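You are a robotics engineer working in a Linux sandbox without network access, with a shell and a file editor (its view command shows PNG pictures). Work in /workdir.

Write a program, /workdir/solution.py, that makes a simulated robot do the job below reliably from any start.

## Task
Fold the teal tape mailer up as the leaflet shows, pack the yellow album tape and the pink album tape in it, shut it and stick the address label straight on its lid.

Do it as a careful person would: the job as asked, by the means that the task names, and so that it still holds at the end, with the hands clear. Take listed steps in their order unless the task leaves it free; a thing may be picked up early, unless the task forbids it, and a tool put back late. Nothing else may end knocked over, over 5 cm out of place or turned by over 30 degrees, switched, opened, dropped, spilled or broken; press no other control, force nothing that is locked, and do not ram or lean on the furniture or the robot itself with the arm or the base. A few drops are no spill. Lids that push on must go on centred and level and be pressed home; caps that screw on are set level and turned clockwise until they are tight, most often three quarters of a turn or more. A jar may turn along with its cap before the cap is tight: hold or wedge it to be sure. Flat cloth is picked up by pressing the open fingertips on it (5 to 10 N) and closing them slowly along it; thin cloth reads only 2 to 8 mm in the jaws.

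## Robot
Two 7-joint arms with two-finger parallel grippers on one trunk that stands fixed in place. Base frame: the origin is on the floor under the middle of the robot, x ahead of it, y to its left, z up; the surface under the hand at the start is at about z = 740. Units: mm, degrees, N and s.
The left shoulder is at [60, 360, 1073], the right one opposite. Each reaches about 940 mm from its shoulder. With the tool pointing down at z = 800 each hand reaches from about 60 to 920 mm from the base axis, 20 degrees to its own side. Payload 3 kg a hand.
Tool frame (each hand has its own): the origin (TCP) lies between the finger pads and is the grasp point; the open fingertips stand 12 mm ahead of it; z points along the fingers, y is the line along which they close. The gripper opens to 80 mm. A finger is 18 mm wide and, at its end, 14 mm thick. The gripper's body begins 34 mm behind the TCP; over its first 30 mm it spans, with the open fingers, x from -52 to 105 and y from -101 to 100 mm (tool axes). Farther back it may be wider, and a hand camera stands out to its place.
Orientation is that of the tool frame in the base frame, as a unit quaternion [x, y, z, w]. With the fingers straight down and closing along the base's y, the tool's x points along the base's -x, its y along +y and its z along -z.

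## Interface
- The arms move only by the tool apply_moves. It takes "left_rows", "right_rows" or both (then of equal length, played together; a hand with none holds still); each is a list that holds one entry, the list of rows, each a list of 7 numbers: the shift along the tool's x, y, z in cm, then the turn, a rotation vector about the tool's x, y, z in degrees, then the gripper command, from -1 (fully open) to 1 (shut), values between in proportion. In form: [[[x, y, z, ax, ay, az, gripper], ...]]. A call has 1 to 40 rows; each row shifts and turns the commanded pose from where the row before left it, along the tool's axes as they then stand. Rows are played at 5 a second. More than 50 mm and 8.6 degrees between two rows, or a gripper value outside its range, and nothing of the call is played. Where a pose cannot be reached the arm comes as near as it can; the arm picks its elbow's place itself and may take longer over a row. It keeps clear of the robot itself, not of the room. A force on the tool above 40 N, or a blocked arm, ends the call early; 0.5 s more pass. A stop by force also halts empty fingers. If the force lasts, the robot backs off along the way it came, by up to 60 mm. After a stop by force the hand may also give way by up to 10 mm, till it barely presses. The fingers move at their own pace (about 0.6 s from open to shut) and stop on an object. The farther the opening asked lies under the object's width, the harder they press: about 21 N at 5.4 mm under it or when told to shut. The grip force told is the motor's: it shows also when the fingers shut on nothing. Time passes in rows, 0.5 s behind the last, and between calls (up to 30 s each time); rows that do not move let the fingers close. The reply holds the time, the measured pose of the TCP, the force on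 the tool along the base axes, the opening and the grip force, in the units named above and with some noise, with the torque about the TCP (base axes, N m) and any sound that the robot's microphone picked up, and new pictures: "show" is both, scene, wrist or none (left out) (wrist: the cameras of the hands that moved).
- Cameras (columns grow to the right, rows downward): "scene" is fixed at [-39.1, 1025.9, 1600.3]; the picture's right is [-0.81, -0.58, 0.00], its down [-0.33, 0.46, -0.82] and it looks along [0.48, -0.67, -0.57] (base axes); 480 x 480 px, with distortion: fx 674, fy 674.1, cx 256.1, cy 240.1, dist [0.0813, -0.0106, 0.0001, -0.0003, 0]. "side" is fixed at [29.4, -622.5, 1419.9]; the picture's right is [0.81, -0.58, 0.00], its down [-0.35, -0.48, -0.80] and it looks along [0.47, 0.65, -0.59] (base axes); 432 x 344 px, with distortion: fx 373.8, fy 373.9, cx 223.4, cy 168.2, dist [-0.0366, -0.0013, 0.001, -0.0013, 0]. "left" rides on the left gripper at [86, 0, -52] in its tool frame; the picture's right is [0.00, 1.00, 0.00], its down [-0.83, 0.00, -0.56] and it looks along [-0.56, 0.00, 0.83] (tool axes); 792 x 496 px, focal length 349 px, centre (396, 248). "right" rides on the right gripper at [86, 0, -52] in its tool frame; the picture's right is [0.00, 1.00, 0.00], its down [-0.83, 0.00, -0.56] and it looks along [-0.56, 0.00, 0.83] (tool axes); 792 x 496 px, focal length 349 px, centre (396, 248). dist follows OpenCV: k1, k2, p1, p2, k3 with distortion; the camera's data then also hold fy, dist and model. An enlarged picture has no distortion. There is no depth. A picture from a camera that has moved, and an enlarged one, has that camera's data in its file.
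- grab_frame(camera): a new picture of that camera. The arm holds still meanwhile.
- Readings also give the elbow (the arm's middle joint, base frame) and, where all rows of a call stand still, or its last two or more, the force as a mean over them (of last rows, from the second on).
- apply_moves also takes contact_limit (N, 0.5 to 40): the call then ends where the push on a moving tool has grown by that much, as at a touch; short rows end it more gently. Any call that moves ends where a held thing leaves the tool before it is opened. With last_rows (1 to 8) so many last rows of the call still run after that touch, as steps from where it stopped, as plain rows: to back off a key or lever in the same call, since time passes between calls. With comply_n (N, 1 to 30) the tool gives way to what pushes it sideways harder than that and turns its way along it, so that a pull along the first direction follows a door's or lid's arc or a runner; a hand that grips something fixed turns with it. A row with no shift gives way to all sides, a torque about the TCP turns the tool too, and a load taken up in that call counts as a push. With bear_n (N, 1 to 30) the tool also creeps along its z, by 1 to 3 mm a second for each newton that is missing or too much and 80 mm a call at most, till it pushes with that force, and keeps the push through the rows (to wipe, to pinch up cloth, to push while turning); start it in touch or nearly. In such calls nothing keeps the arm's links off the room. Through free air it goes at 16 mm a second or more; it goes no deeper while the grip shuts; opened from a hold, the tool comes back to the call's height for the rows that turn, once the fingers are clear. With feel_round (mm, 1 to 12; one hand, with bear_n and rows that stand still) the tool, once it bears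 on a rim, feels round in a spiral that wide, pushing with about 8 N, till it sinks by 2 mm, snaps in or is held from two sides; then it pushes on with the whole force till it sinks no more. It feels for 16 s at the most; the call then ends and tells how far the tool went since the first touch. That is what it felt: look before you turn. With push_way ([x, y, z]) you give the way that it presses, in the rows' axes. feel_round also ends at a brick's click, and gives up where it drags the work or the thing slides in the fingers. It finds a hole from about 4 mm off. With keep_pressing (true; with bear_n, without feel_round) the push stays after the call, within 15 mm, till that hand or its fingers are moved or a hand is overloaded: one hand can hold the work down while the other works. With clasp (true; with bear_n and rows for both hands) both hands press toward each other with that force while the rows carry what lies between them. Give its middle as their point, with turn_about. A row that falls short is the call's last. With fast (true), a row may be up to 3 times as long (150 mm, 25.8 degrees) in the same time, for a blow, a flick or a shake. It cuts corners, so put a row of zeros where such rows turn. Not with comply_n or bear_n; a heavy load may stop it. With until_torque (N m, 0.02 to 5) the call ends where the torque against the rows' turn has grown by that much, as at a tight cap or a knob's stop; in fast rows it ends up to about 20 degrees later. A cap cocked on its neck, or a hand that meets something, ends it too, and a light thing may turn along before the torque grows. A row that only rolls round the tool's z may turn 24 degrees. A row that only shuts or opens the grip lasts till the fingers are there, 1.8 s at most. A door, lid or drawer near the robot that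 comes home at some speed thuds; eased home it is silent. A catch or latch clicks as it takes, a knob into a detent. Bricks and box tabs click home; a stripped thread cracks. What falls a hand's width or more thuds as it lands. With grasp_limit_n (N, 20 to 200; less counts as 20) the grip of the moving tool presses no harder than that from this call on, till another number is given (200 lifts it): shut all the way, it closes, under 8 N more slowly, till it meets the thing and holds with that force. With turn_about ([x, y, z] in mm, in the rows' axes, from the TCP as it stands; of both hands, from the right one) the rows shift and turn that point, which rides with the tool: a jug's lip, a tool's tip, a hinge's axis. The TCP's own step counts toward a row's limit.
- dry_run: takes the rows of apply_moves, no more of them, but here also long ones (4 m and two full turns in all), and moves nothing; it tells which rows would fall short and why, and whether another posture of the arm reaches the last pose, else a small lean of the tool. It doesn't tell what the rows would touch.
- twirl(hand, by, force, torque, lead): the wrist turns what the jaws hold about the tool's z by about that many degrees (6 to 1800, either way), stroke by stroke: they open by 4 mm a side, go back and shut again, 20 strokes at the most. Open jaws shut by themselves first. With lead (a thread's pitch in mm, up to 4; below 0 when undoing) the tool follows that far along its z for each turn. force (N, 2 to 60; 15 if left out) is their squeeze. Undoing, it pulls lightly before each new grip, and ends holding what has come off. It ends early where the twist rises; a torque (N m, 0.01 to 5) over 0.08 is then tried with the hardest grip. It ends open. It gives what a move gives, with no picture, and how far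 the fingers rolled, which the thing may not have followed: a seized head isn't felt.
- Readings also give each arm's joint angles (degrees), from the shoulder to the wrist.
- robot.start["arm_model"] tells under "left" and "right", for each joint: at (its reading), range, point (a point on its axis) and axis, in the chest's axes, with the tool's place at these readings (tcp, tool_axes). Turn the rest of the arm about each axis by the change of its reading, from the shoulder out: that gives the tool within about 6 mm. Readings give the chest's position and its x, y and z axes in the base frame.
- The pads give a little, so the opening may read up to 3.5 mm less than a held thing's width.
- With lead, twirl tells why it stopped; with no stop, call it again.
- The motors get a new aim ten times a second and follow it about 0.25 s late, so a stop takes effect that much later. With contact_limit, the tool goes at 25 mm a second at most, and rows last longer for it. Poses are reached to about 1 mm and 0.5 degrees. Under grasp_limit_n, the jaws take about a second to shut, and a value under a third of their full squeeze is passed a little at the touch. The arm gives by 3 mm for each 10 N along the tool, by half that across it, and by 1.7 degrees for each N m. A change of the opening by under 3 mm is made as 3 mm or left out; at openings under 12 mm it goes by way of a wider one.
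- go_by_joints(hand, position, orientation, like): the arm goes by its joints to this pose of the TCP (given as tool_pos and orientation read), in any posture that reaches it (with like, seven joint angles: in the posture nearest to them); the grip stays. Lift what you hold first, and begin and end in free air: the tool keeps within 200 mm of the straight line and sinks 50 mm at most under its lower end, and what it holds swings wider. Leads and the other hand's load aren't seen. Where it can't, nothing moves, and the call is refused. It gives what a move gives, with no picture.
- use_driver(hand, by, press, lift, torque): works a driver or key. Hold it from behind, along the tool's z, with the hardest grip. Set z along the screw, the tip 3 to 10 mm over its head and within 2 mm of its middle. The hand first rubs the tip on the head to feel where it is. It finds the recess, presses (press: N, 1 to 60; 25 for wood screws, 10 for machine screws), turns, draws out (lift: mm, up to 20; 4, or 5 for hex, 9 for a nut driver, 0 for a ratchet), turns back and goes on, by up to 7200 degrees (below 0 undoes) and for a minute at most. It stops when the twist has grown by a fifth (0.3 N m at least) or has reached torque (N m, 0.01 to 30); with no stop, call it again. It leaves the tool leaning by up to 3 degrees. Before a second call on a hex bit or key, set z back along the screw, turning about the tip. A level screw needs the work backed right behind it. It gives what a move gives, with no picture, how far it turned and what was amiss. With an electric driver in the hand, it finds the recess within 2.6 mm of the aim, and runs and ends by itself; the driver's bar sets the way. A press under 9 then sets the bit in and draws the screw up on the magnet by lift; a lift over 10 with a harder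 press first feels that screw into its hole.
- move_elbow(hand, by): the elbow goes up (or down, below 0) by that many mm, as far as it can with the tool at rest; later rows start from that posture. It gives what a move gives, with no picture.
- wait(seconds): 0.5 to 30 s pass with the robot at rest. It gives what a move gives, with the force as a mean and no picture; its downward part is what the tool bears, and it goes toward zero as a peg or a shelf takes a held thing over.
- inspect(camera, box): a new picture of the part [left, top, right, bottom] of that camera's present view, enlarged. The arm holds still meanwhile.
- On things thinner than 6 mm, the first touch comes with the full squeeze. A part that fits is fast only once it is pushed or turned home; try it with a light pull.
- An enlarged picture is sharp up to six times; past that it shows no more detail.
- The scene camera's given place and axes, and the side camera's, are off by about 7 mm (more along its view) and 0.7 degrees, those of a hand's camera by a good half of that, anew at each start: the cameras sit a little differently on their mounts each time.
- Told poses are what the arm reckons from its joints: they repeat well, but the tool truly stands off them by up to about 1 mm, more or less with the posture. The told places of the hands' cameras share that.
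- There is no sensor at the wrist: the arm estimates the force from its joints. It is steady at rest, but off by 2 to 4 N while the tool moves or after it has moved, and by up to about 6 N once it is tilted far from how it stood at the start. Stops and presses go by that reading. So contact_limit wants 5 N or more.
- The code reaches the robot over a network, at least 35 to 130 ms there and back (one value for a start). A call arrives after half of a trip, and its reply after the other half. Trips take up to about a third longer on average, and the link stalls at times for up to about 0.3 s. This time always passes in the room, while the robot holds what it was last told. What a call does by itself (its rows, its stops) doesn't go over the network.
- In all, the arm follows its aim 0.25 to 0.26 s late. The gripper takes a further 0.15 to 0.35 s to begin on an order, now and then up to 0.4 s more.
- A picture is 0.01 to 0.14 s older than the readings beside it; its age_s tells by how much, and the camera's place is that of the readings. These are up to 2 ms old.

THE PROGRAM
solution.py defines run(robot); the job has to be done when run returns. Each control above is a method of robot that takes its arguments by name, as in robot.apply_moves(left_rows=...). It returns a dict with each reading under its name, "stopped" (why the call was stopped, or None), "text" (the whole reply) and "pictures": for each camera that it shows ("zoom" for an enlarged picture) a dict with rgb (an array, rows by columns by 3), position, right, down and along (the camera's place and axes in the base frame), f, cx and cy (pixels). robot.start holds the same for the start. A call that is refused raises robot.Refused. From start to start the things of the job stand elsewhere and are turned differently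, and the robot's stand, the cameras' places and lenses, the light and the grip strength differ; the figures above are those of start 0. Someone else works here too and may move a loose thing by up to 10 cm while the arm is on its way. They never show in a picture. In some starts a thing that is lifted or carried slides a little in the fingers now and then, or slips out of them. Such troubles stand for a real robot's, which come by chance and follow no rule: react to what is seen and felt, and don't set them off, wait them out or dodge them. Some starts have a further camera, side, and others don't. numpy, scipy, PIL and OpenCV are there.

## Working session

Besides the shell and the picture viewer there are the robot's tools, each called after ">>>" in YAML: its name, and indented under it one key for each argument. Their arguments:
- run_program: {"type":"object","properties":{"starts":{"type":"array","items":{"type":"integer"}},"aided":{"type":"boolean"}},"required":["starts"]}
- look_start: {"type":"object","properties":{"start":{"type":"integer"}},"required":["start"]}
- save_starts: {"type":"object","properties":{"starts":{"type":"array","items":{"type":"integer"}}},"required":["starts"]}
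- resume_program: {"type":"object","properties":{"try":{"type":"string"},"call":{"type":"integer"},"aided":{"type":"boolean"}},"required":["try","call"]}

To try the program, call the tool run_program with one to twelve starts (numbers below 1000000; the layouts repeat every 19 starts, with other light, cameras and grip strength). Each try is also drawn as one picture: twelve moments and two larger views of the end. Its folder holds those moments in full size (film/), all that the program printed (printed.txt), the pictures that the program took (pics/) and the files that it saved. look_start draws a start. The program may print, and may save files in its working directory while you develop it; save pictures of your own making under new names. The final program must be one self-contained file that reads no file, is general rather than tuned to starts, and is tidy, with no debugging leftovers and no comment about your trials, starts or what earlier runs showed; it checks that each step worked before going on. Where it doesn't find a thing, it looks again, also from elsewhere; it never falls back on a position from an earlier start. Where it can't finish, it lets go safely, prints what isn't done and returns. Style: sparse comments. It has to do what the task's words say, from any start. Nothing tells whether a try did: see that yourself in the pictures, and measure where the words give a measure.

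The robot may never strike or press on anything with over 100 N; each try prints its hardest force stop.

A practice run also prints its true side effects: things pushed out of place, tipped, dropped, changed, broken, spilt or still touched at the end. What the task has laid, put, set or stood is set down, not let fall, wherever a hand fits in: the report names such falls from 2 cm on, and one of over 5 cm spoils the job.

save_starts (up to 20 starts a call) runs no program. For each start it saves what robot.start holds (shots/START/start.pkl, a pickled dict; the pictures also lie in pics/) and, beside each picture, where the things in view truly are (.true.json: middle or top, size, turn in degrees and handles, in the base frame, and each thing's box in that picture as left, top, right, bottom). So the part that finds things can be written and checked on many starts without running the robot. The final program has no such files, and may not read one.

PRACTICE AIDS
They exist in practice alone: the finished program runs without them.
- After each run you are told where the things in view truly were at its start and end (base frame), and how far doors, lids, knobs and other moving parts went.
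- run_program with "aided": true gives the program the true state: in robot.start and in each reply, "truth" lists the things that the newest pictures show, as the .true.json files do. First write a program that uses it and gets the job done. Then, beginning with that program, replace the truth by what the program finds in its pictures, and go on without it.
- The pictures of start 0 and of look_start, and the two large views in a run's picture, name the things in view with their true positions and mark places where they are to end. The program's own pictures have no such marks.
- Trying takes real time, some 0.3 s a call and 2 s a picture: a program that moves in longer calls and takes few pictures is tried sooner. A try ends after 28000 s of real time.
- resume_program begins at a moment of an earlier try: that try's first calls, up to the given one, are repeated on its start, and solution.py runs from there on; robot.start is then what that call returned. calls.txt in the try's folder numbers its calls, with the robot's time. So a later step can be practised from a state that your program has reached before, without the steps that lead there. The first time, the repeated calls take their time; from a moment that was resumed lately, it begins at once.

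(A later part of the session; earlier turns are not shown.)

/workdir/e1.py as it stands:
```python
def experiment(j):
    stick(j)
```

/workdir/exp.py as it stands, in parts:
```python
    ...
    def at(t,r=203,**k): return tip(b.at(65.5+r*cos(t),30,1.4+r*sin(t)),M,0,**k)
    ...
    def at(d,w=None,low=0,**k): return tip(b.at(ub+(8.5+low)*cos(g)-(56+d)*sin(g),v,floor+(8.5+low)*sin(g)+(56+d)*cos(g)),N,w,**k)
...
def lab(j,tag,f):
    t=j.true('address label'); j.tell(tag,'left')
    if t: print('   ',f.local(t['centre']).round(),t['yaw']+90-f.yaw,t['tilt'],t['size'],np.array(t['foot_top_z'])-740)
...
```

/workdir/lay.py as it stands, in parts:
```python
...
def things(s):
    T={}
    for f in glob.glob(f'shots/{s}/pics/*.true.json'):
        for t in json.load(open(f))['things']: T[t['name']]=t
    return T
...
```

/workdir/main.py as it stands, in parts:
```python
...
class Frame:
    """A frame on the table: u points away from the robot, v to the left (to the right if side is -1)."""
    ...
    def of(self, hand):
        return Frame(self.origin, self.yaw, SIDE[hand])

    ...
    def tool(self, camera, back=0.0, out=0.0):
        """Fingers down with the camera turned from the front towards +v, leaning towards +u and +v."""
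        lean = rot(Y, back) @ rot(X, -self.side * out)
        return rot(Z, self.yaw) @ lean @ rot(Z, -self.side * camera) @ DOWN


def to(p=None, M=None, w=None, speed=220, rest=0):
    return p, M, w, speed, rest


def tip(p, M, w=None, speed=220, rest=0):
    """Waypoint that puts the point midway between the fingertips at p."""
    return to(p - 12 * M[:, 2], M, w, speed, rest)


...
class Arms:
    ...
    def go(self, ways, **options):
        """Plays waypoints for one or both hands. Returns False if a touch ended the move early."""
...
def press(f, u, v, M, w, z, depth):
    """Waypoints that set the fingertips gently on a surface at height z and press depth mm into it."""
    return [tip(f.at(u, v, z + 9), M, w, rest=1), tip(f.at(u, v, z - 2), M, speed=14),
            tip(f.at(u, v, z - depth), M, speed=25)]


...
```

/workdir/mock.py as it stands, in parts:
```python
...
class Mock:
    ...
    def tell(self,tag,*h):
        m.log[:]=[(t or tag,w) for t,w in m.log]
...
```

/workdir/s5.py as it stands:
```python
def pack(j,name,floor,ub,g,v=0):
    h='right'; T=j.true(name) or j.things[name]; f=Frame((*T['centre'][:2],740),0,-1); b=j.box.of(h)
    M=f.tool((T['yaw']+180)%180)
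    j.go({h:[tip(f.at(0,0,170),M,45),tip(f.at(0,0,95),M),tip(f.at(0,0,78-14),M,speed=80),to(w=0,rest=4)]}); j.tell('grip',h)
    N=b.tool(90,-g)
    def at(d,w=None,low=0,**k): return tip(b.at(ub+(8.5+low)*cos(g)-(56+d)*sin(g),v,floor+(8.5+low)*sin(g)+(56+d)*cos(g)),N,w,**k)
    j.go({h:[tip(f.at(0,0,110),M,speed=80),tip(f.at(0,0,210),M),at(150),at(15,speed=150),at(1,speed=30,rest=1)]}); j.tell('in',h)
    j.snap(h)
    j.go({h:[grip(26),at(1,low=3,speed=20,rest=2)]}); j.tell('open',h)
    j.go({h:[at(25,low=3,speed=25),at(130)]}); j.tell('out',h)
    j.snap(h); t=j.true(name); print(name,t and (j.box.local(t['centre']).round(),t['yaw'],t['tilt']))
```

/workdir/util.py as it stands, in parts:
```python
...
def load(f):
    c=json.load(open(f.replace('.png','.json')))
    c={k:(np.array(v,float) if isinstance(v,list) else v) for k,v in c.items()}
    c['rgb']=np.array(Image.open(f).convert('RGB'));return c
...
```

```bash
cd /workdir; cat geo.py; cat mock.py; cat kin.py; cat fast.py
```

```text
import numpy as np,itertools
from scipy.optimize import nnls
from kin import *
def boxp(x,y,z): return np.array(list(itertools.product(x,y,z)),float)
def cyl(a,b,r,n=12):
    a,b=np.array(a,float),np.array(b,float);d=(b-a)/np.linalg.norm(b-a);e=np.cross(d,[.3,.5,.8]);e/=np.linalg.norm(e);f=np.cross(d,e)
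    t=np.arange(n)*2*np.pi/n;c=r*(np.cos(t)[:,None]*e+np.sin(t)[:,None]*f);return np.r_[a+c,b+c]
def dist(A,B):
    D=(A[:,None]-B[None]).reshape(-1,3);big=1e4
    w,_=nnls(np.r_[D.T,np.full((1,len(D)),big)],np.array([0,0,0,big]));return np.linalg.norm(D.T@w/w.sum())
def hand(w):
    o={}
    for s,n in((1,'f+'),(-1,'f-')):
        o[n]=boxp((-9,9),(s*w/2,s*(w/2+14)),(12,-5.3))
        o[n+'u']=np.r_[boxp((-9,9),(s*w/2,s*(w/2+14)),(-5.3,)),boxp((-10,10),(s*w/2,s*(w/2+26.5)),(-23,-35))]
    o['body']=np.r_[boxp((-19,19),(-101,100),(-35,)),boxp((-22,22),(-103,100),(-60,-95)),boxp((-31,31),(-30,30),(-60,-100))]
    o['cam']=boxp((70,105),(-18,18),(-36,-70))
    o['brk']=boxp((20,90),(-10,10),(-62,-75))
    o['l7']=cyl((0,0,-100),(0,0,-160),44)
    return o
def place(o,p,M): return {k:p+v@M.T for k,v in o.items()}
def arm(K,q,w,sgn=None):
    sgn=sgn or (-1 if K.P[0,1]>0 else 1)
    x,M,P,A=K.fk(q);o=place(hand(w),x,M)
    y=A[5]*sgn;z=P[5]-P[3];a=A[4]*np.sign(A[4]@z)
    t=-M[:,2];c7=x+t*210
    o['l6a']=cyl(c7-t*50,c7+t*82,46);o['l6b']=cyl(P[5]-y*44,P[5]+y*56,48)
    o['l6']=np.r_[o.pop('l6a'),o.pop('l6b')]
    o['l5p']=np.r_[cyl(P[5]+y*55,P[5]+y*125,50),cyl(P[5]-a*140+y*50,P[5]-a*140+y*100,25)]
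    o['l5']=cyl(P[5]-a*170,P[5]-a*330,56)
    return o
def closest(a,b,lim=120):
    best=(1e9,)
    for i,A in a.items():
        for k,B in b.items():
            gap=np.linalg.norm(np.maximum(0,np.maximum(A.min(0)-B.max(0),B.min(0)-A.max(0))))
            if gap<min(best[0],lim): best=min(best,(round(dist(A,B),1),i,k))
    return best
import pickle,sys,numpy as np
from geo import *
from lay import things,R2
XE={0:365}
def obstacles(s):
    T=things(s);O={}
    def put(n,P,t):
        P=np.array(P,float);O[n]=np.c_[P[:,:2]@R2(t['yaw']).T+t['centre'][:2],P[:,2]]
    for n,t in T.items():
        if 'leaflet' in n:
            sg=np.sign(np.sin(np.radians(-t['yaw'])))
            put(n[:6],[(a,sg*b,z) for a in(-210,210) for b,z in((-96,740),(96,740),(70,1005),(96,1005))],t)
        elif n in('label feeder','tape holder') or 'album' in n or 'tube' in n:
            a,c=t['size'][:2]
            if t['tilt']==90: c=t['size'][2]
            put(n[:8],boxp((-a/2,a/2),(-c/2,c/2),t['foot_top_z']),t)
    if 'label fe' not in O:
        t=T['address label']; put('label fe',boxp((-60,60),(-20,98),(740,815)),t)
    O['stand']=boxp((-100,165),(-450,450),(600,762))
    return O,T
class Mock:
    Refused=Exception
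    def __init__(s,layout,every=2):
        s.start=pickle.load(open(f'/workdir/shots/{layout}/start.pkl','rb'));s.O,s.T=obstacles(layout);s.start['truth']=list(s.T.values())
        s.K={h:Kin(h,s.start) for h in('left','right')};s.q={h:k.at.copy() for h,k in s.K.items()};s.w={h:80 for h in s.K}
        s.cmd={h:(np.array(s.start[h+'_tool_pos']),R.from_quat(s.start[h+'_orientation']).as_matrix()) for h in s.K}
        s.t=0;s.log=[];s.every=every;s.tag='';s.extra={}
    def reply(s):
        r=dict(stopped=None,text='',clock=s.t,truth=s.start['truth'],pictures={})
        for h in s.K:
            p,M=s.cmd[h];r.update({h+'_tool_pos':p,h+'_orientation':R.from_matrix(M).as_quat(),h+'_width':max(s.w[h],2.8),h+'_force':[0,0,0],h+'_joint angles':s.q[h]})
        return r
    def apply_moves(s,**k):
        rows={h:k[h+'_rows'][0] for h in s.K if h+'_rows' in k};n=len(next(iter(rows.values())));worst={}
        def note(key,v,what):
            if v<worst.get(key,(1e9,))[0]: worst[key]=(v,what)
        A={h:arm(s.K[h],s.q[h],s.w[h]) for h in s.K}
        for i in range(n):
            for h,rr in rows.items():
                p,M=s.cmd[h];r=np.array(rr[i]);s.cmd[h]=(p+M@r[:3]*10,M@R.from_rotvec(r[3:6],degrees=True).as_matrix());s.w[h]=40*(1-r[6])
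                s.q[h],e=s.K[h].ik(*s.cmd[h],s.q[h],25)
                if e>2e-3: note('reach '+h,-e*300,'')
                m=np.minimum(s.q[h]-s.K[h].rng[:,0],s.K[h].rng[:,1]-s.q[h]);note('joint '+h,m.min()*3,f'j{m.argmin()+1}')
            if i%s.every==0 or i==n-1:
                for h in rows:
                    A[h]=arm(s.K[h],s.q[h],s.w[h]);c=closest(A[h],{**s.O,**s.extra},30)
                    if len(c)>1: note('obst '+h,c[0],c[1]+'-'+c[2])
                    z=min((v[:,2].min()-740,n_) for n_,v in A[h].items() if n_[0]!='f');note('table '+h,z[0],z[1])
                c=closest(A['left'],A['right'],40)
                if len(c)>1: note('arms',c[0],c[1]+'-'+c[2])
        s.t+=n/5+.6;s.log.append((s.tag,worst));return s.reply()
    def move_elbow(s,hand,by): s.q[hand]=lower(s.K[hand],s.q[hand],by);s.t+=2;return s.reply()
    def wait(s,seconds): s.t+=seconds;return s.reply()
    def __getattr__(s,k): return lambda **kw:s.reply()
def go(layout,src,lim=15,show=True):
    g={};exec(src,g);m=Mock(layout)
    def tell(self,tag,*h):
        m.log[:]=[(t or tag,w) for t,w in m.log]
    g['Job'].tell=tell;g['Job'].mark=lambda *a:None;g['Job'].zoom=lambda *a,**k:None;g['print']=lambda *a,**k:None;g['MOCK']=m
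    g['run'](m);out={}
    for t,w in m.log:
        for k,(v,what) in w.items():
            if v<lim and v<out.get((t,k),(1e9,))[0]: out[t,k]=(v,what)
    return f'{layout} t{m.t:.0f}: '+'; '.join(f'{t} {k} {what} {v:.0f}' for (t,k),(v,what) in out.items())
if __name__=='__main__':
    from multiprocessing import Pool
    src=open('main.py').read()+open('dev.py').read()+"CK=''\n"+open(sys.argv[1]).read()
    L=[int(a) for a in sys.argv[2:]] or range(19)
    with Pool(2) as p:
        for r in p.starmap(go,[(l,src) for l in L]): print(r)
import numpy as np,pickle
from scipy.spatial.transform import Rotation as R
S=pickle.load(open('/workdir/shots/0/start.pkl','rb'))
def rodr(a,t):
    K=np.array([[0,-a[2],a[1]],[a[2],0,-a[0]],[-a[1],a[0],0]]);return np.eye(3)+np.sin(t)*K+(1-np.cos(t))*K@K
class Kin:
    def __init__(s,h,start=S):
        m=start['arm_model'][h];s.at=np.array(m['at']);s.rng=np.array(m['range']);c=np.array([0,0,1073.])
        s.P=np.array(m['point'])+c;s.A=np.array(m['axis']);s.A/=np.linalg.norm(s.A,axis=1)[:,None]
        s.tcp=np.array(m['tcp'])+c;s.T=R.from_matrix(np.array(m['tool_axes']).T).as_matrix()
    def fk(s,q):
        M=np.eye(3);t=np.zeros(3);P=[];A=[]
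        for i in range(7):
            P.append(M@s.P[i]+t);A.append(M@s.A[i])
            Q=rodr(s.A[i],np.radians(q[i]-s.at[i]));t=t+M@(s.P[i]-Q@s.P[i]);M=M@Q
        return M@s.tcp+t,M@s.T,np.array(P),np.array(A)
    def ik(s,p,M,q,it=60,q0=None):
        q=np.array(q,float)
        for _ in range(it):
            x,N,P,A=s.fk(q);e=np.r_[(p-x)/300,R.from_matrix(M@N.T).as_rotvec()]
            if np.linalg.norm(e)<1e-4:break
            J=np.r_[np.cross(A,x-P).T/300,A.T]
            m=np.minimum(q-s.rng[:,0],s.rng[:,1]-q);w=np.clip(m/25,0.02,1)
            Jw=J*w;d=w*(Jw.T@np.linalg.solve(Jw@Jw.T+1e-4*np.eye(6),e))
            d*=min(1,0.3/np.abs(d).max());q=np.clip(q+np.degrees(d),s.rng[:,0],s.rng[:,1])
        return q,np.linalg.norm(e)
    def track(s,p,M,q,n=12):
        x,N,_,_=s.fk(q);rv=R.from_matrix(M@N.T).as_rotvec()
        for k in range(1,n+1): q,e=s.ik(x+(p-x)*k/n,R.from_rotvec(rv*k/n).as_matrix()@N,q,25)
        return q,e
def lower(K,q,by):
    p,M,P,A=K.fk(q);z0=P[3][2];q=np.array(q,float)
    for _ in range(400):
        x,N,P,A=K.fk(q)
        if (P[3][2]-z0)*np.sign(by)>=abs(by): break
        J=np.r_[np.cross(A,x-P).T/300,A.T];n=np.linalg.svd(J)[2][-1]
        g=np.cross(A[:3],P[3]-P[:3])@n[:3] if False else sum(n[i]*np.cross(A[i],P[3]-P[i]) for i in range(3))
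        s=np.sign(g[2]*by) if abs(g[2])>40 or by>0 else np.sign(g[1]*K.P[0,1])
        r,e=K.ik(p,M,q+s*n*1.5,20)
        if e>1e-3: break
        q=r
    return q
import numpy as np
from card import panels
def cloud(P,step=3):
    """points on a convex panel given as (2n,3) prism"""
    V=(P[0::2]+P[1::2])/2;o=[];c=V.mean(0)
    for a,b in zip(V,np.roll(V,-1,0)):
        n=int(np.linalg.norm(b-a)/step)+2;E=a+(b-a)*np.linspace(0,1,n)[:,None];o.append(E)
        for k in(.25,.5,.75): o.append((c+(E-c)*k)[::3])
    return np.concatenate(o+[c[None]])
def sbox(Q,c,h):
    d=np.abs(Q-c)-h;return np.linalg.norm(np.maximum(d,0),axis=-1)+np.minimum(d.max(-1),0)
def sdf(pts,t,M,w):
    """distances (fingers, rest) from card mid-plane points; t = fingertip centre"""
    Q=(pts-t)@M;Q[:,2]*=-1;A=Q.copy();A[:,1]=np.abs(A[:,1])-w/2
    th=14+np.clip((A[:,2]-17.3)*12.5/17.7,0,12.5)
    f=sbox(A-np.c_[0*th,th/2,0*th],[0,0,23.5],np.c_[9+0*th,th/2,23.5+0*th])
    r=np.minimum.reduce([sbox(Q,[0,0,77],[21,102,31]),sbox(Q,[0,0,92],[31,30,20]),sbox(Q,[87.5,0,65],[17.5,18,17]),sbox(Q,[55,0,80],[35,10,7]),
        np.maximum(np.hypot(Q[:,0],Q[:,1])-44,np.abs(Q[:,2]-190)-80)])
    return f.min()-1.4,r.min()-1.4
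import itertools
CORN=np.array([*itertools.product((-21,21),(-102,102),(46,108)),*itertools.product((70,105),(-18,18),(48,82))],float)*[1,1,-1]
def corners(t,M): return t+CORN@M.T
```

```bash
cd /workdir; cat >> s8.py <<'EOF'
def stick(j):
    h,g='left','right'; f=Frame(j.box.at(-1,-18.5,61.5),j.box.yaw); M=f.tool(90,-45); b=f.of(g); N=b.tool(170,38)
    F=Frame(f.origin*[1,1,0]+[0,0,740],f.yaw)
    j.go({h:[tip(f.at(-5,0,110),M),tip(f.at(-5,0,66),M,speed=80,rest=1)],g:[tip(b.at(90,120,150),b.tool(130,20),0),tip(b.at(110,40,100),N)]}); lab(j,'over',F)
    for u,z in ((-6,59),(-11,51),(-17.5,32),(-26.3,11.5)):
        j.go({h:[tip(f.at(u,0,z),M,speed=30,rest=1)]}); lab(j,f'z{z}',F)
    j.go({g:[tip(b.at(55,0,45),N)]+press(b,17,0,N,0,5.5,5)}); j.tell('hold',g); j.mark('laid'); j.snap(h)
    j.go({h:[tip(f.at(-26.3+7,0,12+7),M,20,speed=14,rest=1)]}); lab(j,'open',F); j.snap(h)
    j.go({h:[tip(f.at(-26.3+7-15,0,12+7),M,speed=20,rest=1)]}); lab(j,'back',F); j.snap(h)
    j.go({h:[tip(f.at(-60,0,30),M,speed=40),tip(f.at(-100,160,140),f.tool(70,-20))]}); lab(j,'away',F)
    N=b.tool(170)
    j.go({g:[tip(b.at(17,0,25),N)]})
    for u in (30,0,-30):
        j.go({g:press(b,u,0,N,0,0,4)+[to(rest=2)]}); j.tell('press',g); lab(j,'p',F)
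        j.go({g:[tip(b.at(u,0,12),N,speed=60)]})
    j.go({g:[tip(b.at(0,0,100),N)]}); j.snap(g); lab(j,'end',F)
EOF
cat s1.py s2.py s3.py s4.py s5.py s6.py s7.py s8.py e1.py > exp.py; python3 mk.py 67 label
```

```text
resume 067_start0 223
```

>>> resume_program:
  try: "067_start0"
  call: 223
  aided: true

```text
start 0: the program ran to its end; ended at 482 s after 21 calls; force stops 0; side effects: none; picture: runs/069_start0/film.png
truly, at the start (base frame, mm): teal tape mailer middle [568.0, 45.0, 741.0], turned -91.0 degrees; yellow album tape middle [468.0, -349.0, 783.0], turned -136.0 degrees; teal tape mailer inside top [572.0, 45.0, 743.0], turned -91.0 degrees; pink album tape middle [516.0, -400.0, 783.0], turned -136.0 degrees; address label middle [470.0, 382.0, 815.0], turned -85.0 degrees; teal tape mailer left wall top middle [572.0, 198.0, 741.0], turned to 0.0 degrees (shut 90.0, open 0.0); teal tape mailer left outer wall middle [571.0, 164.0, 741.0], turned to -0.0 degrees (shut 90.0, open 0.0); teal tape mailer left inner wall middle [573.0, 231.0, 741.0], turned to 0.0 degrees (shut 90.0, open 0.0); teal tape mailer left back ear middle [657.0, 153.0, 741.0], turned to 0.0 degrees (shut 90.0, open 0.0); teal tape mailer left front ear middle [485.0, 156.0, 741.0], turned to -0.0 degrees (shut 90.0, open 0.0); tape holder middle [492.0, -375.0, 751.0], turned -136.0 degrees; teal tape mailer left lid wing middle [744.0, 140.0, 741.0], turned to 0.0 degrees (shut 90.0, open 0.0); mailer leaflet middle [766.0, 390.0, 873.0], turned -88.0 degrees; teal tape mailer back wall middle [656.0, 43.0, 741.0], turned to -0.0 degrees (shut 90.0, open 0.0); label feeder middle [508.0, 385.0, 777.0], turned -85.0 degrees; teal tape mailer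 front wall middle [482.0, 47.0, 741.0], turned to 0.0 degrees (shut 90.0, open 0.0)
truly, at the end (base frame, mm): address label middle [469.0, 12.0, 802.0], turned -90.0 degrees; teal tape mailer lid middle [466.0, 29.0, 800.0], turned to 91.5 degrees (shut 90.0, open 0.0); teal tape mailer right wall top middle [465.0, -56.0, 803.0], turned to 88.3 degrees (shut 90.0, open 0.0); teal tape mailer right lid wing middle [466.0, -44.0, 778.0], turned to 100.8 degrees (shut 90.0, open 0.0); teal tape mailer left wall top middle [465.0, 114.0, 803.0], turned to 87.8 degrees (shut 90.0, open 0.0); teal tape mailer back wall middle [521.0, 29.0, 772.0], turned to 90.9 degrees (shut 90.0, open 0.0); teal tape mailer right inner wall middle [465.0, -52.0, 773.0], turned to 91.0 degrees (shut 90.0, open 0.0); teal tape mailer tuck flap middle [411.0, 29.0, 771.0], turned to 88.1 degrees (shut 90.0, open 0.0); teal tape mailer front wall middle [408.0, 29.0, 772.0], turned to 89.4 degrees (shut 90.0, open 0.0); teal tape mailer right outer wall middle [465.0, -59.0, 772.0], turned to 89.5 degrees (shut 90.0, open 0.0); teal tape mailer right front ear middle [433.0, -56.0, 771.0], turned to 89.5 degrees (shut 90.0, open 0.0); teal tape mailer left lid wing middle [466.0, 105.0, 778.0], turned to 92.9 degrees (shut 90.0, open 0.0); teal tape mailer left inner wall middle [465.0, 111.0, 773.0], turned to 91.5 degrees (shut 90.0, open 0.0); teal tape mailer left outer wall middle [465.0, 118.0, 772.0], turned to 89.5 degrees (shut 90.0, open 0.0); label feeder middle [507.0, 385.0, 777.0], turned -85.0 degrees; tape holder middle [492.0, -375.0, 751.0], turned -136.0 degrees
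truly, parts that move: teal tape mailer left wall top turns from 90 (shut) to 0 (open) degrees: 0 at the start, 0 to 87.8 on the way, 87.8 at the end; teal tape mailer left outer wall turns from 90 (shut) to 0 (open) degrees: -0 at the start, -0 to 89.5 on the way, 89.5 at the end; teal tape mailer left inner wall turns from 90 (shut) to 0 (open) degrees: 0 at the start, 0 to 91.5 on the way, 91.5 at the end; teal tape mailer left back ear turns from 90 (shut) to 0 (open) degrees: 0 at the start, 0 to 0 on the way, 0 at the end; teal tape mailer left front ear turns from 90 (shut) to 0 (open) degrees: -0 at the start, -0 to -0 on the way, -0 at the end; teal tape mailer left lid wing turns from 90 (shut) to 0 (open) degrees: 0 at the start, 0 to 92.9 on the way, 92.9 at the end; teal tape mailer back wall turns from 90 (shut) to 0 (open) degrees: -0 at the start, -0 to 90.9 on the way, 90.9 at the end; teal tape mailer front wall turns from 90 (shut) to 0 (open) degrees: 0 at the start, 0 to 89.4 on the way, 89.4 at the end
over #224 t454 L(-4.8,-19.9,125.7) F(-0,-1,4) w0.4 rlw=101 lwt=88
    [ 15.   0. 103.] 0.0 51 [60.0, 90.0, 0.0] [ 68. 137.]
z59 #225 t455 L(-5.6,-19.8,118.9) F(-2,-1,3) w0.4 rlw=101 lwt=88
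    [15.  0. 97.] 0.0 48 [60.0, 90.0, 0.0] [ 64. 130.]
z51 #226 t456 L(-10.9,-19.5,110.4) F(0,-2,2) w0.4 rlw=101 lwt=88
    [14.  0. 93.] 0.0 39 [60.0, 90.0, 0.0] [ 64. 122.]
z32 #227 t458 L(-16.9,-19.1,91.6) F(-1,-1,3) w0.4 rlw=101 lwt=88
    [13.  0. 83.] 0.0 23 [60.0, 90.0, 0.0] [ 64. 103.]
z11.5 #228 t459 L(-26.0,-19.4,71.8) F(0,-1,6) w0.4 rlw=101 lwt=88
    [ 5.  0. 72.] 0.0 3 [60.0, 90.0, 0.0] [61. 83.]
hold #229 t462 R(15.7,-16.5,69.2) F(-5,-6,16) w0.0 rlw=101 lwt=88
[ck laid #229]
open #231 t464 L(-19.5,-19.8,78.3) F(-2,0,1) w20.4 rlw=101 lwt=88
    [ 5.  0. 72.] 0.0 2 [60.0, 90.0, 0.0] [61. 82.]
back #233 t465 L(-34.4,-19.8,78.8) F(-2,-1,3) w20.4 box(-5,0,1) y0 t0 lwt=88 rlw=101
    [ 2.  0. 67.] 0.0 2 [60.0, 90.0, 0.0] [61. 74.]
away #235 t468 L(-100.9,139.8,199.5) F(-0,-1,1) w20.4 rlw=101 lwt=88
    [ 1.  0. 62.] 0.0 2 [60.0, 90.0, 0.0] [60. 64.]
press #237 t472 R(29.0,-17.2,64.0) F(-1,-6,14) w0.0 rlw=101 lwt=88
p #237 t472 L(-100.7,140.2,200.0) F(0,-0,1) w20.4 rlw=101 lwt=88
    [ 1.  2. 62.] 0.0 2 [60.0, 90.0, 0.0] [60. 64.]
press #239 t476 R(-1.5,-17.3,63.0) F(-2,-4,11) w0.0 rlw=101 lwt=88
p #239 t476 L(-100.7,140.3,200.0) F(-1,0,2) w20.4 rlw=101 lwt=88
    [ 1.  2. 62.] 0.0 2 [60.0, 90.0, 0.0] [60. 64.]
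press #241 t480 R(-30.7,-17.7,61.9) F(-1,-2,9) w0.0 rlw=101 lwt=88
p #241 t480 L(-100.6,140.3,199.9) F(0,-1,2) w20.4 rlw=101 lwt=88
    [ 1.  2. 62.] 0.0 2 [60.0, 90.0, 0.0] [60. 64.]
end #244 t482 L(-100.5,140.3,199.9) F(-1,0,2) w20.4 rlw=101 llw=93 lwt=88
    [ 1.  2. 62.] 0.0 2 [60.0, 90.0, 0.0] [60. 64.]
```

```bash
cd /workdir
python3 - <<'EOF'
import cv2,glob,numpy as np
out=[]
for s in range(0,19):
    im=cv2.imread(glob.glob(f'shots/{s}/pics/*scene.png')[0]); im=cv2.resize(im,(int(300*im.shape[1]/im.shape[0]),300)); o=np.zeros((300,400,3),np.uint8); w=min(400,im.shape[1]); o[:,:w]=im[:,(im.shape[1]-w)//2:][:,:w]; cv2.putText(o,str(s),(5,25),0,0.8,(0,255,255),2); out.append(o)
out.append(out[0]*0)
cv2.imwrite('v/m.png',np.vstack([np.hstack(out[i:i+4]) for i in range(0,20,4)]))
import pickle
for s in range(19):
    S=pickle.load(open(f'shots/{s}/start.pkl','rb')); print(s,S['left_tool_pos'],S['right_tool_pos'],{k:v['rgb'].shape[:2] for k,v in S['pictures'].items()},round(S['pictures']['left']['f']),S['chest position'])
print(S.keys()); print({k:v for k,v in S['pictures']['scene'].items() if k!='rgb'})
EOF
```

```text
0 [597.1, 187.9, 1047.7] [440.8, -266.8, 1053.8] {'scene': (480, 480), 'right': (496, 792), 'left': (496, 792), 'side': (344, 432)} 349 [0.0, -0.1, 1073.0]
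1 [534.2, 308.8, 1062.4] [600.9, -251.5, 1045.1] {'scene': (480, 480), 'right': (496, 792), 'left': (496, 792), 'side': (344, 432)} 349 [-0.1, 0.0, 1072.9]
2 [533.2, 85.6, 979.9] [524.5, -331.7, 1005.9] {'scene': (480, 480), 'right': (496, 792), 'left': (496, 792), 'side': (344, 432)} 349 [0.1, 0.1, 1073.0]
3 [580.4, 175.9, 1069.4] [564.8, -343.6, 1078.1] {'scene': (480, 480), 'right': (496, 792), 'left': (496, 792), 'side': (344, 432)} 349 [-0.1, -0.1, 1073.2]
4 [615.5, 153.4, 1035.9] [460.7, -403.1, 981.6] {'scene': (480, 480), 'right': (496, 792), 'left': (496, 792), 'side': (344, 432)} 349 [0.1, -0.0, 1073.0]
5 [494.4, 246.8, 1028.8] [551.9, -250.4, 1004.4] {'scene': (480, 480), 'right': (496, 792), 'left': (496, 792), 'side': (344, 432)} 349 [-0.1, -0.1, 1073.0]
6 [637.3, 276.4, 1058.4] [522.3, -271.4, 991.3] {'scene': (480, 480), 'right': (496, 792), 'left': (496, 792), 'side': (344, 432)} 349 [0.1, -0.1, 1073.1]
7 [547.3, 111.6, 1047.6] [549.0, -416.7, 1059.1] {'scene': (480, 480), 'right': (496, 792), 'left': (496, 792), 'side': (344, 432)} 349 [0.0, -0.1, 1072.8]
8 [583.3, 209.9, 1061.6] [524.7, -343.8, 979.1] {'scene': (480, 480), 'right': (496, 792), 'left': (496, 792), 'side': (344, 432)} 349 [-0.2, 0.2, 1073.0]
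9 [625.0, 112.9, 1043.1] [580.5, -337.4, 1064.9] {'scene': (480, 480), 'right': (496, 792), 'left': (496, 792), 'side': (344, 432)} 349 [-0.1, 0.0, 1073.0]
10 [543.1, 168.1, 1072.6] [507.9, -331.9, 985.4] {'scene': (480, 480), 'right': (496, 792), 'left': (496, 792), 'side': (344, 432)} 349 [-0.2, -0.1, 1073.1]
11 [536.8, 183.6, 998.7] [492.1, -190.5, 996.0] {'scene': (480, 480), 'right': (496, 792), 'left': (496, 792), 'side': (344, 432)} 349 [0.0, 0.2, 1073.0]
12 [456.2, 279.4, 988.2] [522.3, -126.5, 1050.4] {'scene': (480, 480), 'right': (496, 792), 'left': (496, 792), 'side': (344, 432)} 349 [0.0, 0.1, 1073.0]
13 [657.2, 143.8, 1050.2] [457.7, -264.4, 1024.6] {'scene': (480, 480), 'right': (496, 792), 'left': (496, 792), 'side': (344, 432)} 349 [0.0, 0.1, 1073.0]
14 [554.3, -21.8, 1040.5] [530.0, -453.3, 1062.0] {'scene': (480, 480), 'right': (496, 792), 'left': (496, 792), 'side': (344, 432)} 349 [-0.0, -0.2, 1073.1]
15 [574.8, 30.2, 1041.6] [522.9, -463.2, 1072.9] {'scene': (480, 480), 'right': (496, 792), 'left': (496, 792), 'side': (344, 432)} 349 [-0.1, -0.1, 1073.0]
16 [473.8, 197.1, 989.0] [516.7, -178.4, 1042.5] {'scene': (480, 480), 'right': (496, 792), 'left': (496, 792), 'side': (344, 432)} 349 [0.1, 0.1, 1072.9]
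17 [486.5, 166.4, 1009.1] [528.2, -261.5, 1038.3] {'scene': (480, 480), 'right': (496, 792), 'left': (496, 792), 'side': (344, 432)} 349 [-0.1, 0.1, 1072.9]
18 [642.0, 202.3, 1051.3] [489.9, -293.2, 992.6] {'scene': (480, 480), 'right': (496, 792), 'left': (496, 792), 'side': (344, 432)} 349 [0.2, 0.0, 1073.0]
dict_keys(['stopped', 'text', 'clock', 'left_tool_pos', 'left_orientation', 'left_force', 'left_moment', 'left_width', 'left_grip_force', 'left_joint angles', 'left_elbow', 'right_tool_pos', 'right_orientation', 'right_force', 'right_moment', 'right_width', 'right_grip_force', 'right_joint angles', 'right_elbow', 'chest position', 'chest axes', 'pictures', 'arm_model'])
{'position': array([  93. ,  811.4, 1446.1]), 'right': array([-0.8212, -0.5706,  0.    ]), 'down': array([-0.3194,  0.4597, -0.8287]), 'along': array([ 0.4728, -0.6805, -0.5597]), 'f': 432.9, 'cx': 256.1, 'cy': 240.1, 'fy': 433.0, 'dist': array([ 0.0813, -0.0106,  0.0001, -0.0003,  0.    ]), 'model': 'radial', 'age_s': 0.083}
```

View /workdir/v/m.png

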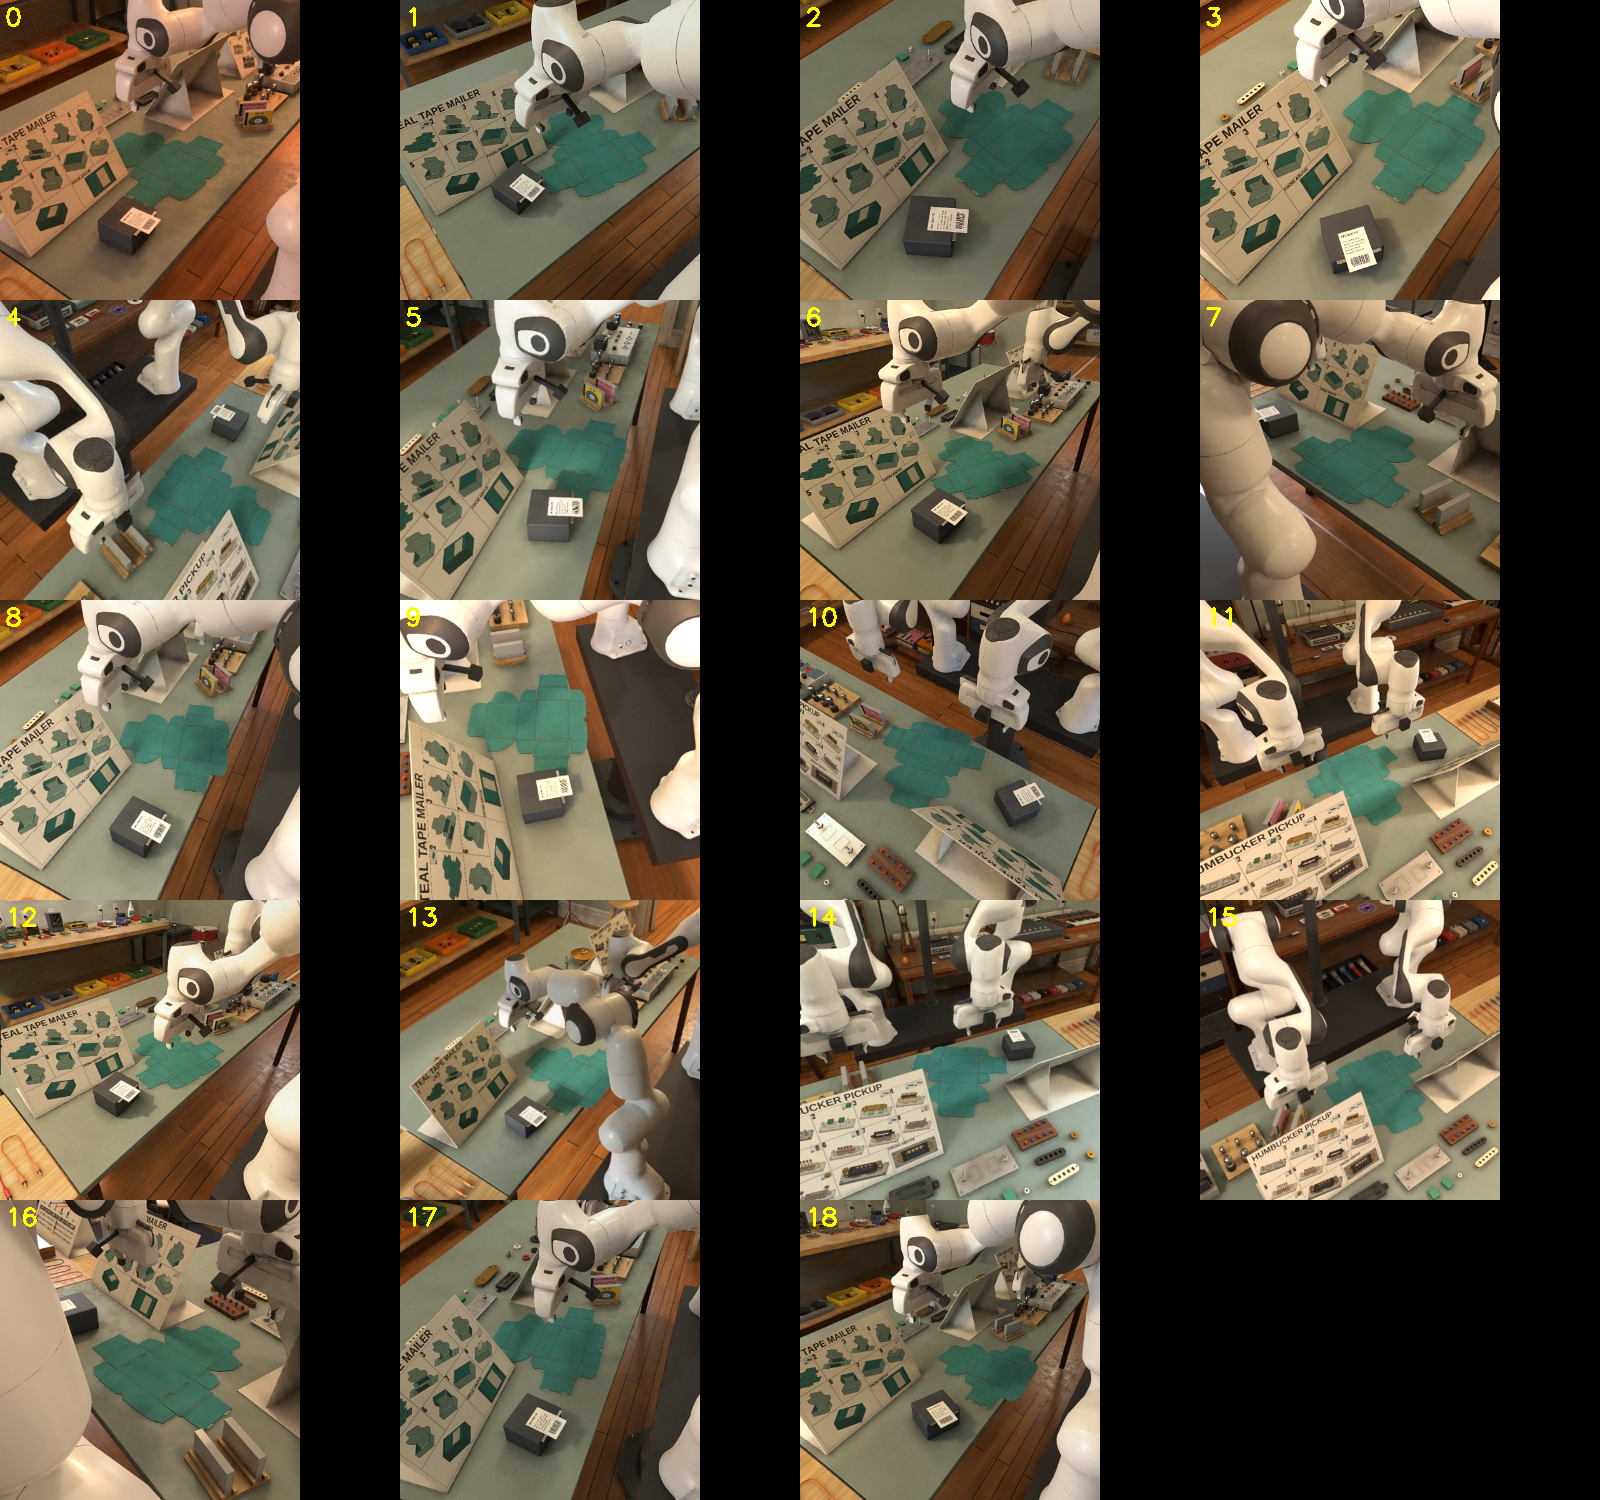

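```bash
cd /workdir; python3 - <<'EOF'
import cv2,glob,numpy as np
out=[]
for s in (0,2,4,5,7,9,10,12,15,16):
    for h in('left','right'):
        im=cv2.imread(glob.glob(f'shots/{s}/pics/*{h}.png')[0]); o=cv2.resize(im[::-1,::-1],(396,248),interpolation=cv2.INTER_AREA).copy(); cv2.putText(o,str(s)+h[0],(5,25),0,0.8,(0,255,255),2); out.append(o)
cv2.imwrite('v/m.png',np.vstack([np.hstack(out[i:i+4]) for i in range(0,20,4)]))
EOF
```

```text
(no output)
```

View /workdir/v/m.png

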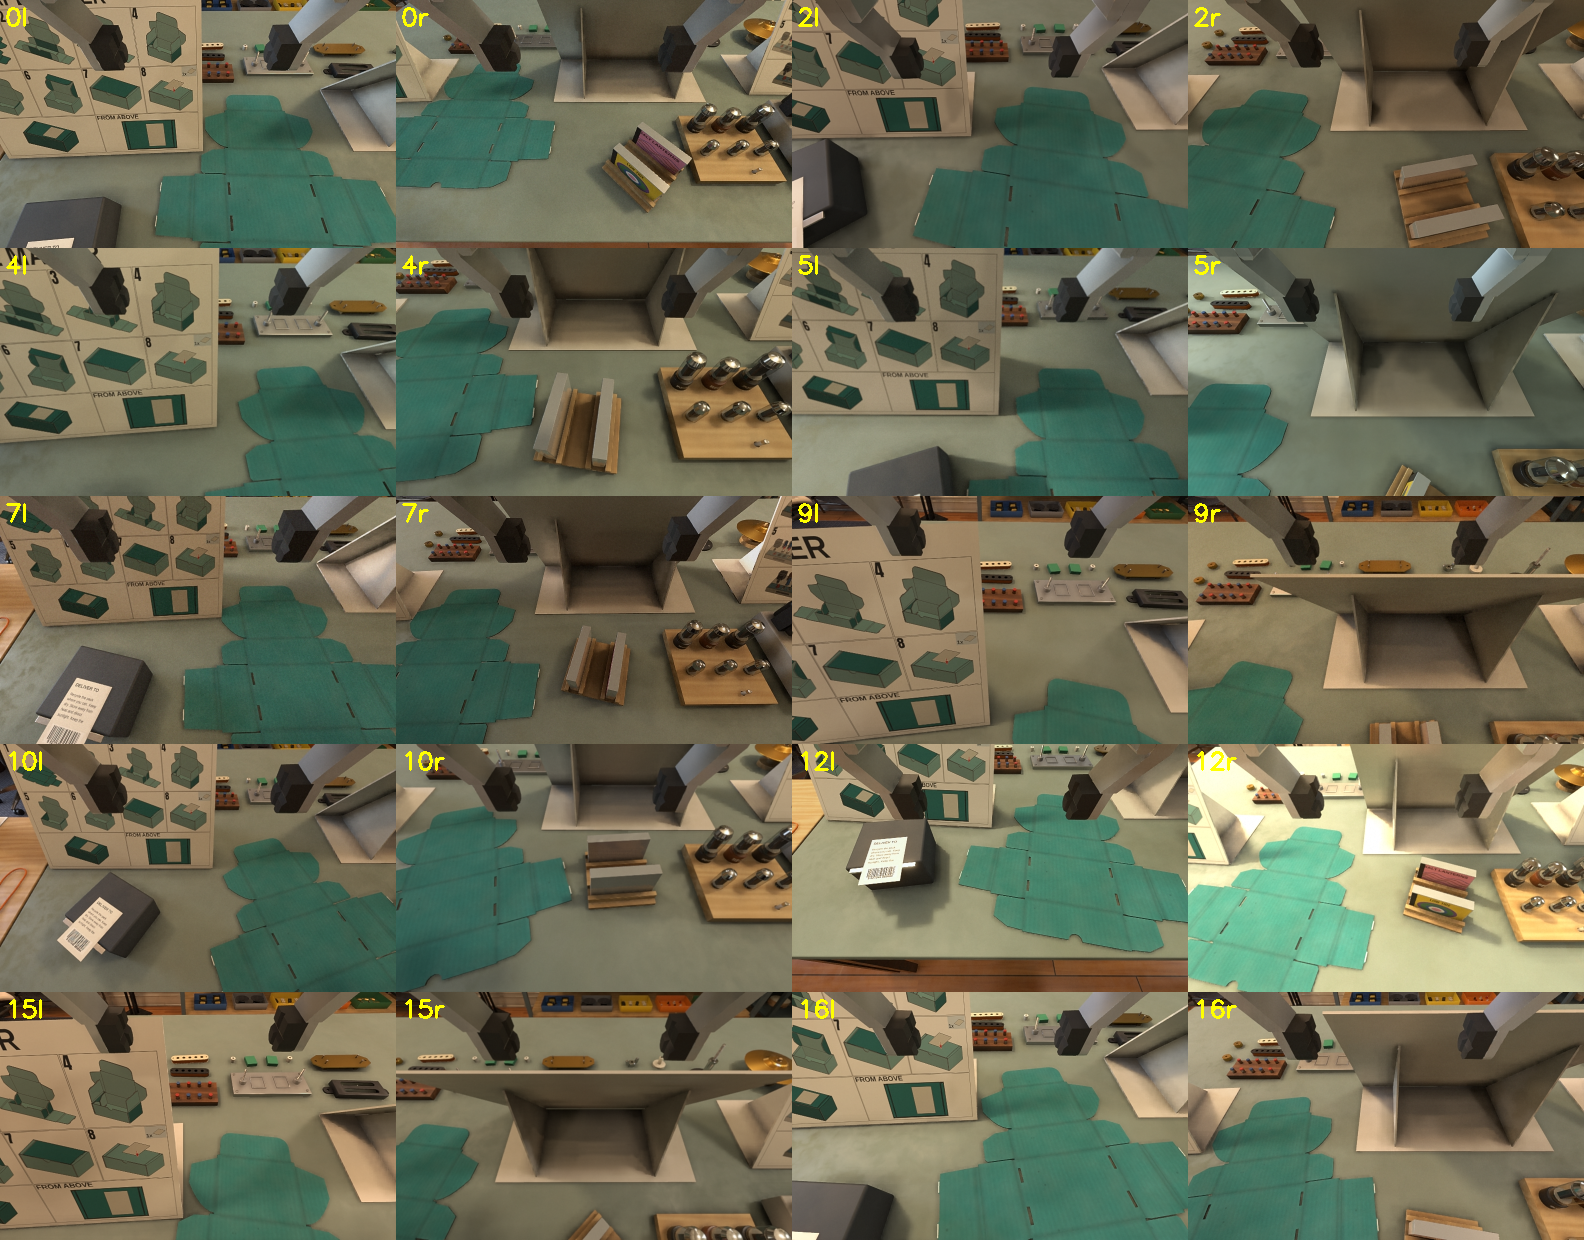

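```bash
cd /workdir; python3 - <<'EOF'
from lay import things
names=set()
for s in range(19):
    T=things(s); names|=set(T)
    g=lambda n:(f"({T[n]['centre'][0]:.0f},{T[n]['centre'][1]:.0f},{T[n]['yaw']:.0f})" if n in T else '-')
    print(s,'box',g('teal tape mailer'),'L',g('mailer leaflet'),[ (n[:9],g(n)) for n in T if 'leaflet' in n and 'mailer' not in n],'hold',g('tape holder'),'y',g('yellow album tape'),'p',g('pink album tape'),'lab',g('address label'))
print(names)
T=things(0); print(T['tape holder'],T['yellow album tape'])
EOF
```

```text
0 box (568,45,-91) L (766,390,-88) [] hold (492,-375,-136) y (468,-349,-136) p (516,-400,-136) lab (470,382,-85)
1 box (542,109,-102) L - [('pickup le', '(776,-320,90)')] hold (531,-316,-42) y (508,-342,-42) p (555,-289,-42) lab (562,399,-76)
2 box (467,-25,-100) L - [('pickup le', '(726,-420,90)')] hold (490,-413,100) y (525,-407,100) p (456,-419,100) lab (462,330,-60)
3 box (420,-22,-91) L (650,381,-89) [('pickup le', '(676,-370,90)')] hold (431,-321,-99) y (397,-316,-99) p (466,-327,-99) lab (374,387,-125)
4 box (496,-76,-85) L (713,335,-86) [('pickup le', '(726,-420,90)')] hold (459,-380,172) y (464,-345,172) p (454,-415,172) lab (415,279,-87)
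5 box (368,63,-91) L (633,435,-90) [('pickup le', '(676,-320,90)')] hold (415,-297,147) y (434,-268,147) p (395,-326,147) lab (355,348,-74)
6 box (533,39,-119) L (789,365,-90) [] hold (580,-308,160) y (592,-276,160) p (568,-341,160) lab (482,345,-93)
7 box (540,-81,-89) L - [] hold (584,-422,167) y (592,-388,167) p (576,-456,167) lab (498,280,-104)
8 box (416,-14,-74) L (695,379,-95) [('pickup le', '(726,-370,90)')] hold (473,-369,144) y (494,-341,144) p (452,-398,144) lab (394,393,-93)
9 box (352,-17,-101) L (635,331,-84) [('pickup le', '(676,-420,90)')] hold (460,-374,2) y (461,-409,2) p (458,-339,2) lab (395,273,-90)
10 box (535,-75,-73) L - [] hold (598,-382,94) y (633,-379,94) p (563,-385,94) lab (546,353,-122)
11 box (433,53,-90) L - [] hold (519,-294,139) y (542,-268,139) p (496,-321,139) lab (489,433,-112)
12 box (551,123,-100) L - [] hold (604,-236,-109) y (571,-224,-109) p (637,-247,-109) lab (545,454,-82)
13 box (436,10,-91) L (759,382,-83) [] hold (568,-384,18) y (579,-417,18) p (557,-350,18) lab (460,348,-95)
14 box (408,-47,-116) L - [('pickup le', '(676,-470,90)')] hold - y (348,-454,-178) p (351,-524,-178) lab (405,247,-102)
15 box (386,-57,-97) L (595,274,-88) [('pickup le', '(626,-470,90)')] hold - y (417,-445,135) p (367,-494,135) lab (274,281,-69)
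16 box (447,59,-82) L - [] hold - y (433,-266,82) p (364,-256,82) lab (343,410,-93)
17 box (496,36,-82) L - [('pickup le', '(726,-320,90)')] hold (468,-289,-153) y (452,-258,-153) p (484,-320,-153) lab (428,400,-96)
18 box (437,-33,-88) L (784,392,-89) [] hold (560,-337,69) y (592,-350,69) p (527,-325,69) lab (462,344,-112)
{'teal tape mailer right wall top', 'teal tape mailer left lid wing', 'power tube', 'red pole magnet', 'teal tape mailer lid', 'preamp tube', 'teal tape mailer left front ear', 'pink album tape', 'teal tape mailer left outer wall', 'teal tape mailer front wall', 'blue pole magnet', 'teal tape mailer right inner wall', 'label feeder', 'address label', 'teal tape mailer back wall', 'teal tape mailer right back ear', 'teal tape mailer left wall top', 'teal tape mailer left inner wall', 'teal tape mailer left back ear', 'rectifier tube', 'teal tape mailer right outer wall', 'yellow album tape', 'tube block', 'mailer leaflet', 'pickup leaflet', 'teal tape mailer', 'teal tape mailer inside', 'tape holder', 'teal tape mailer right front ear', 'teal tape mailer tuck flap', 'teal tape mailer right lid wing'}
{'name': 'tape holder', 'centre': [492.0, -375.0, 751.0], 'size': [120.0, 125.0, 22.0], 'yaw': -136.0, 'tilt': 0, 'foot_top_z': [740.0, 762.0]} {'name': 'yellow album tape', 'centre': [468.0, -349.0, 783.0], 'size': [109.0, 70.0, 17.0], 'yaw': -136.0, 'tilt': 90, 'foot_top_z': [748.0, 818.0]}
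```

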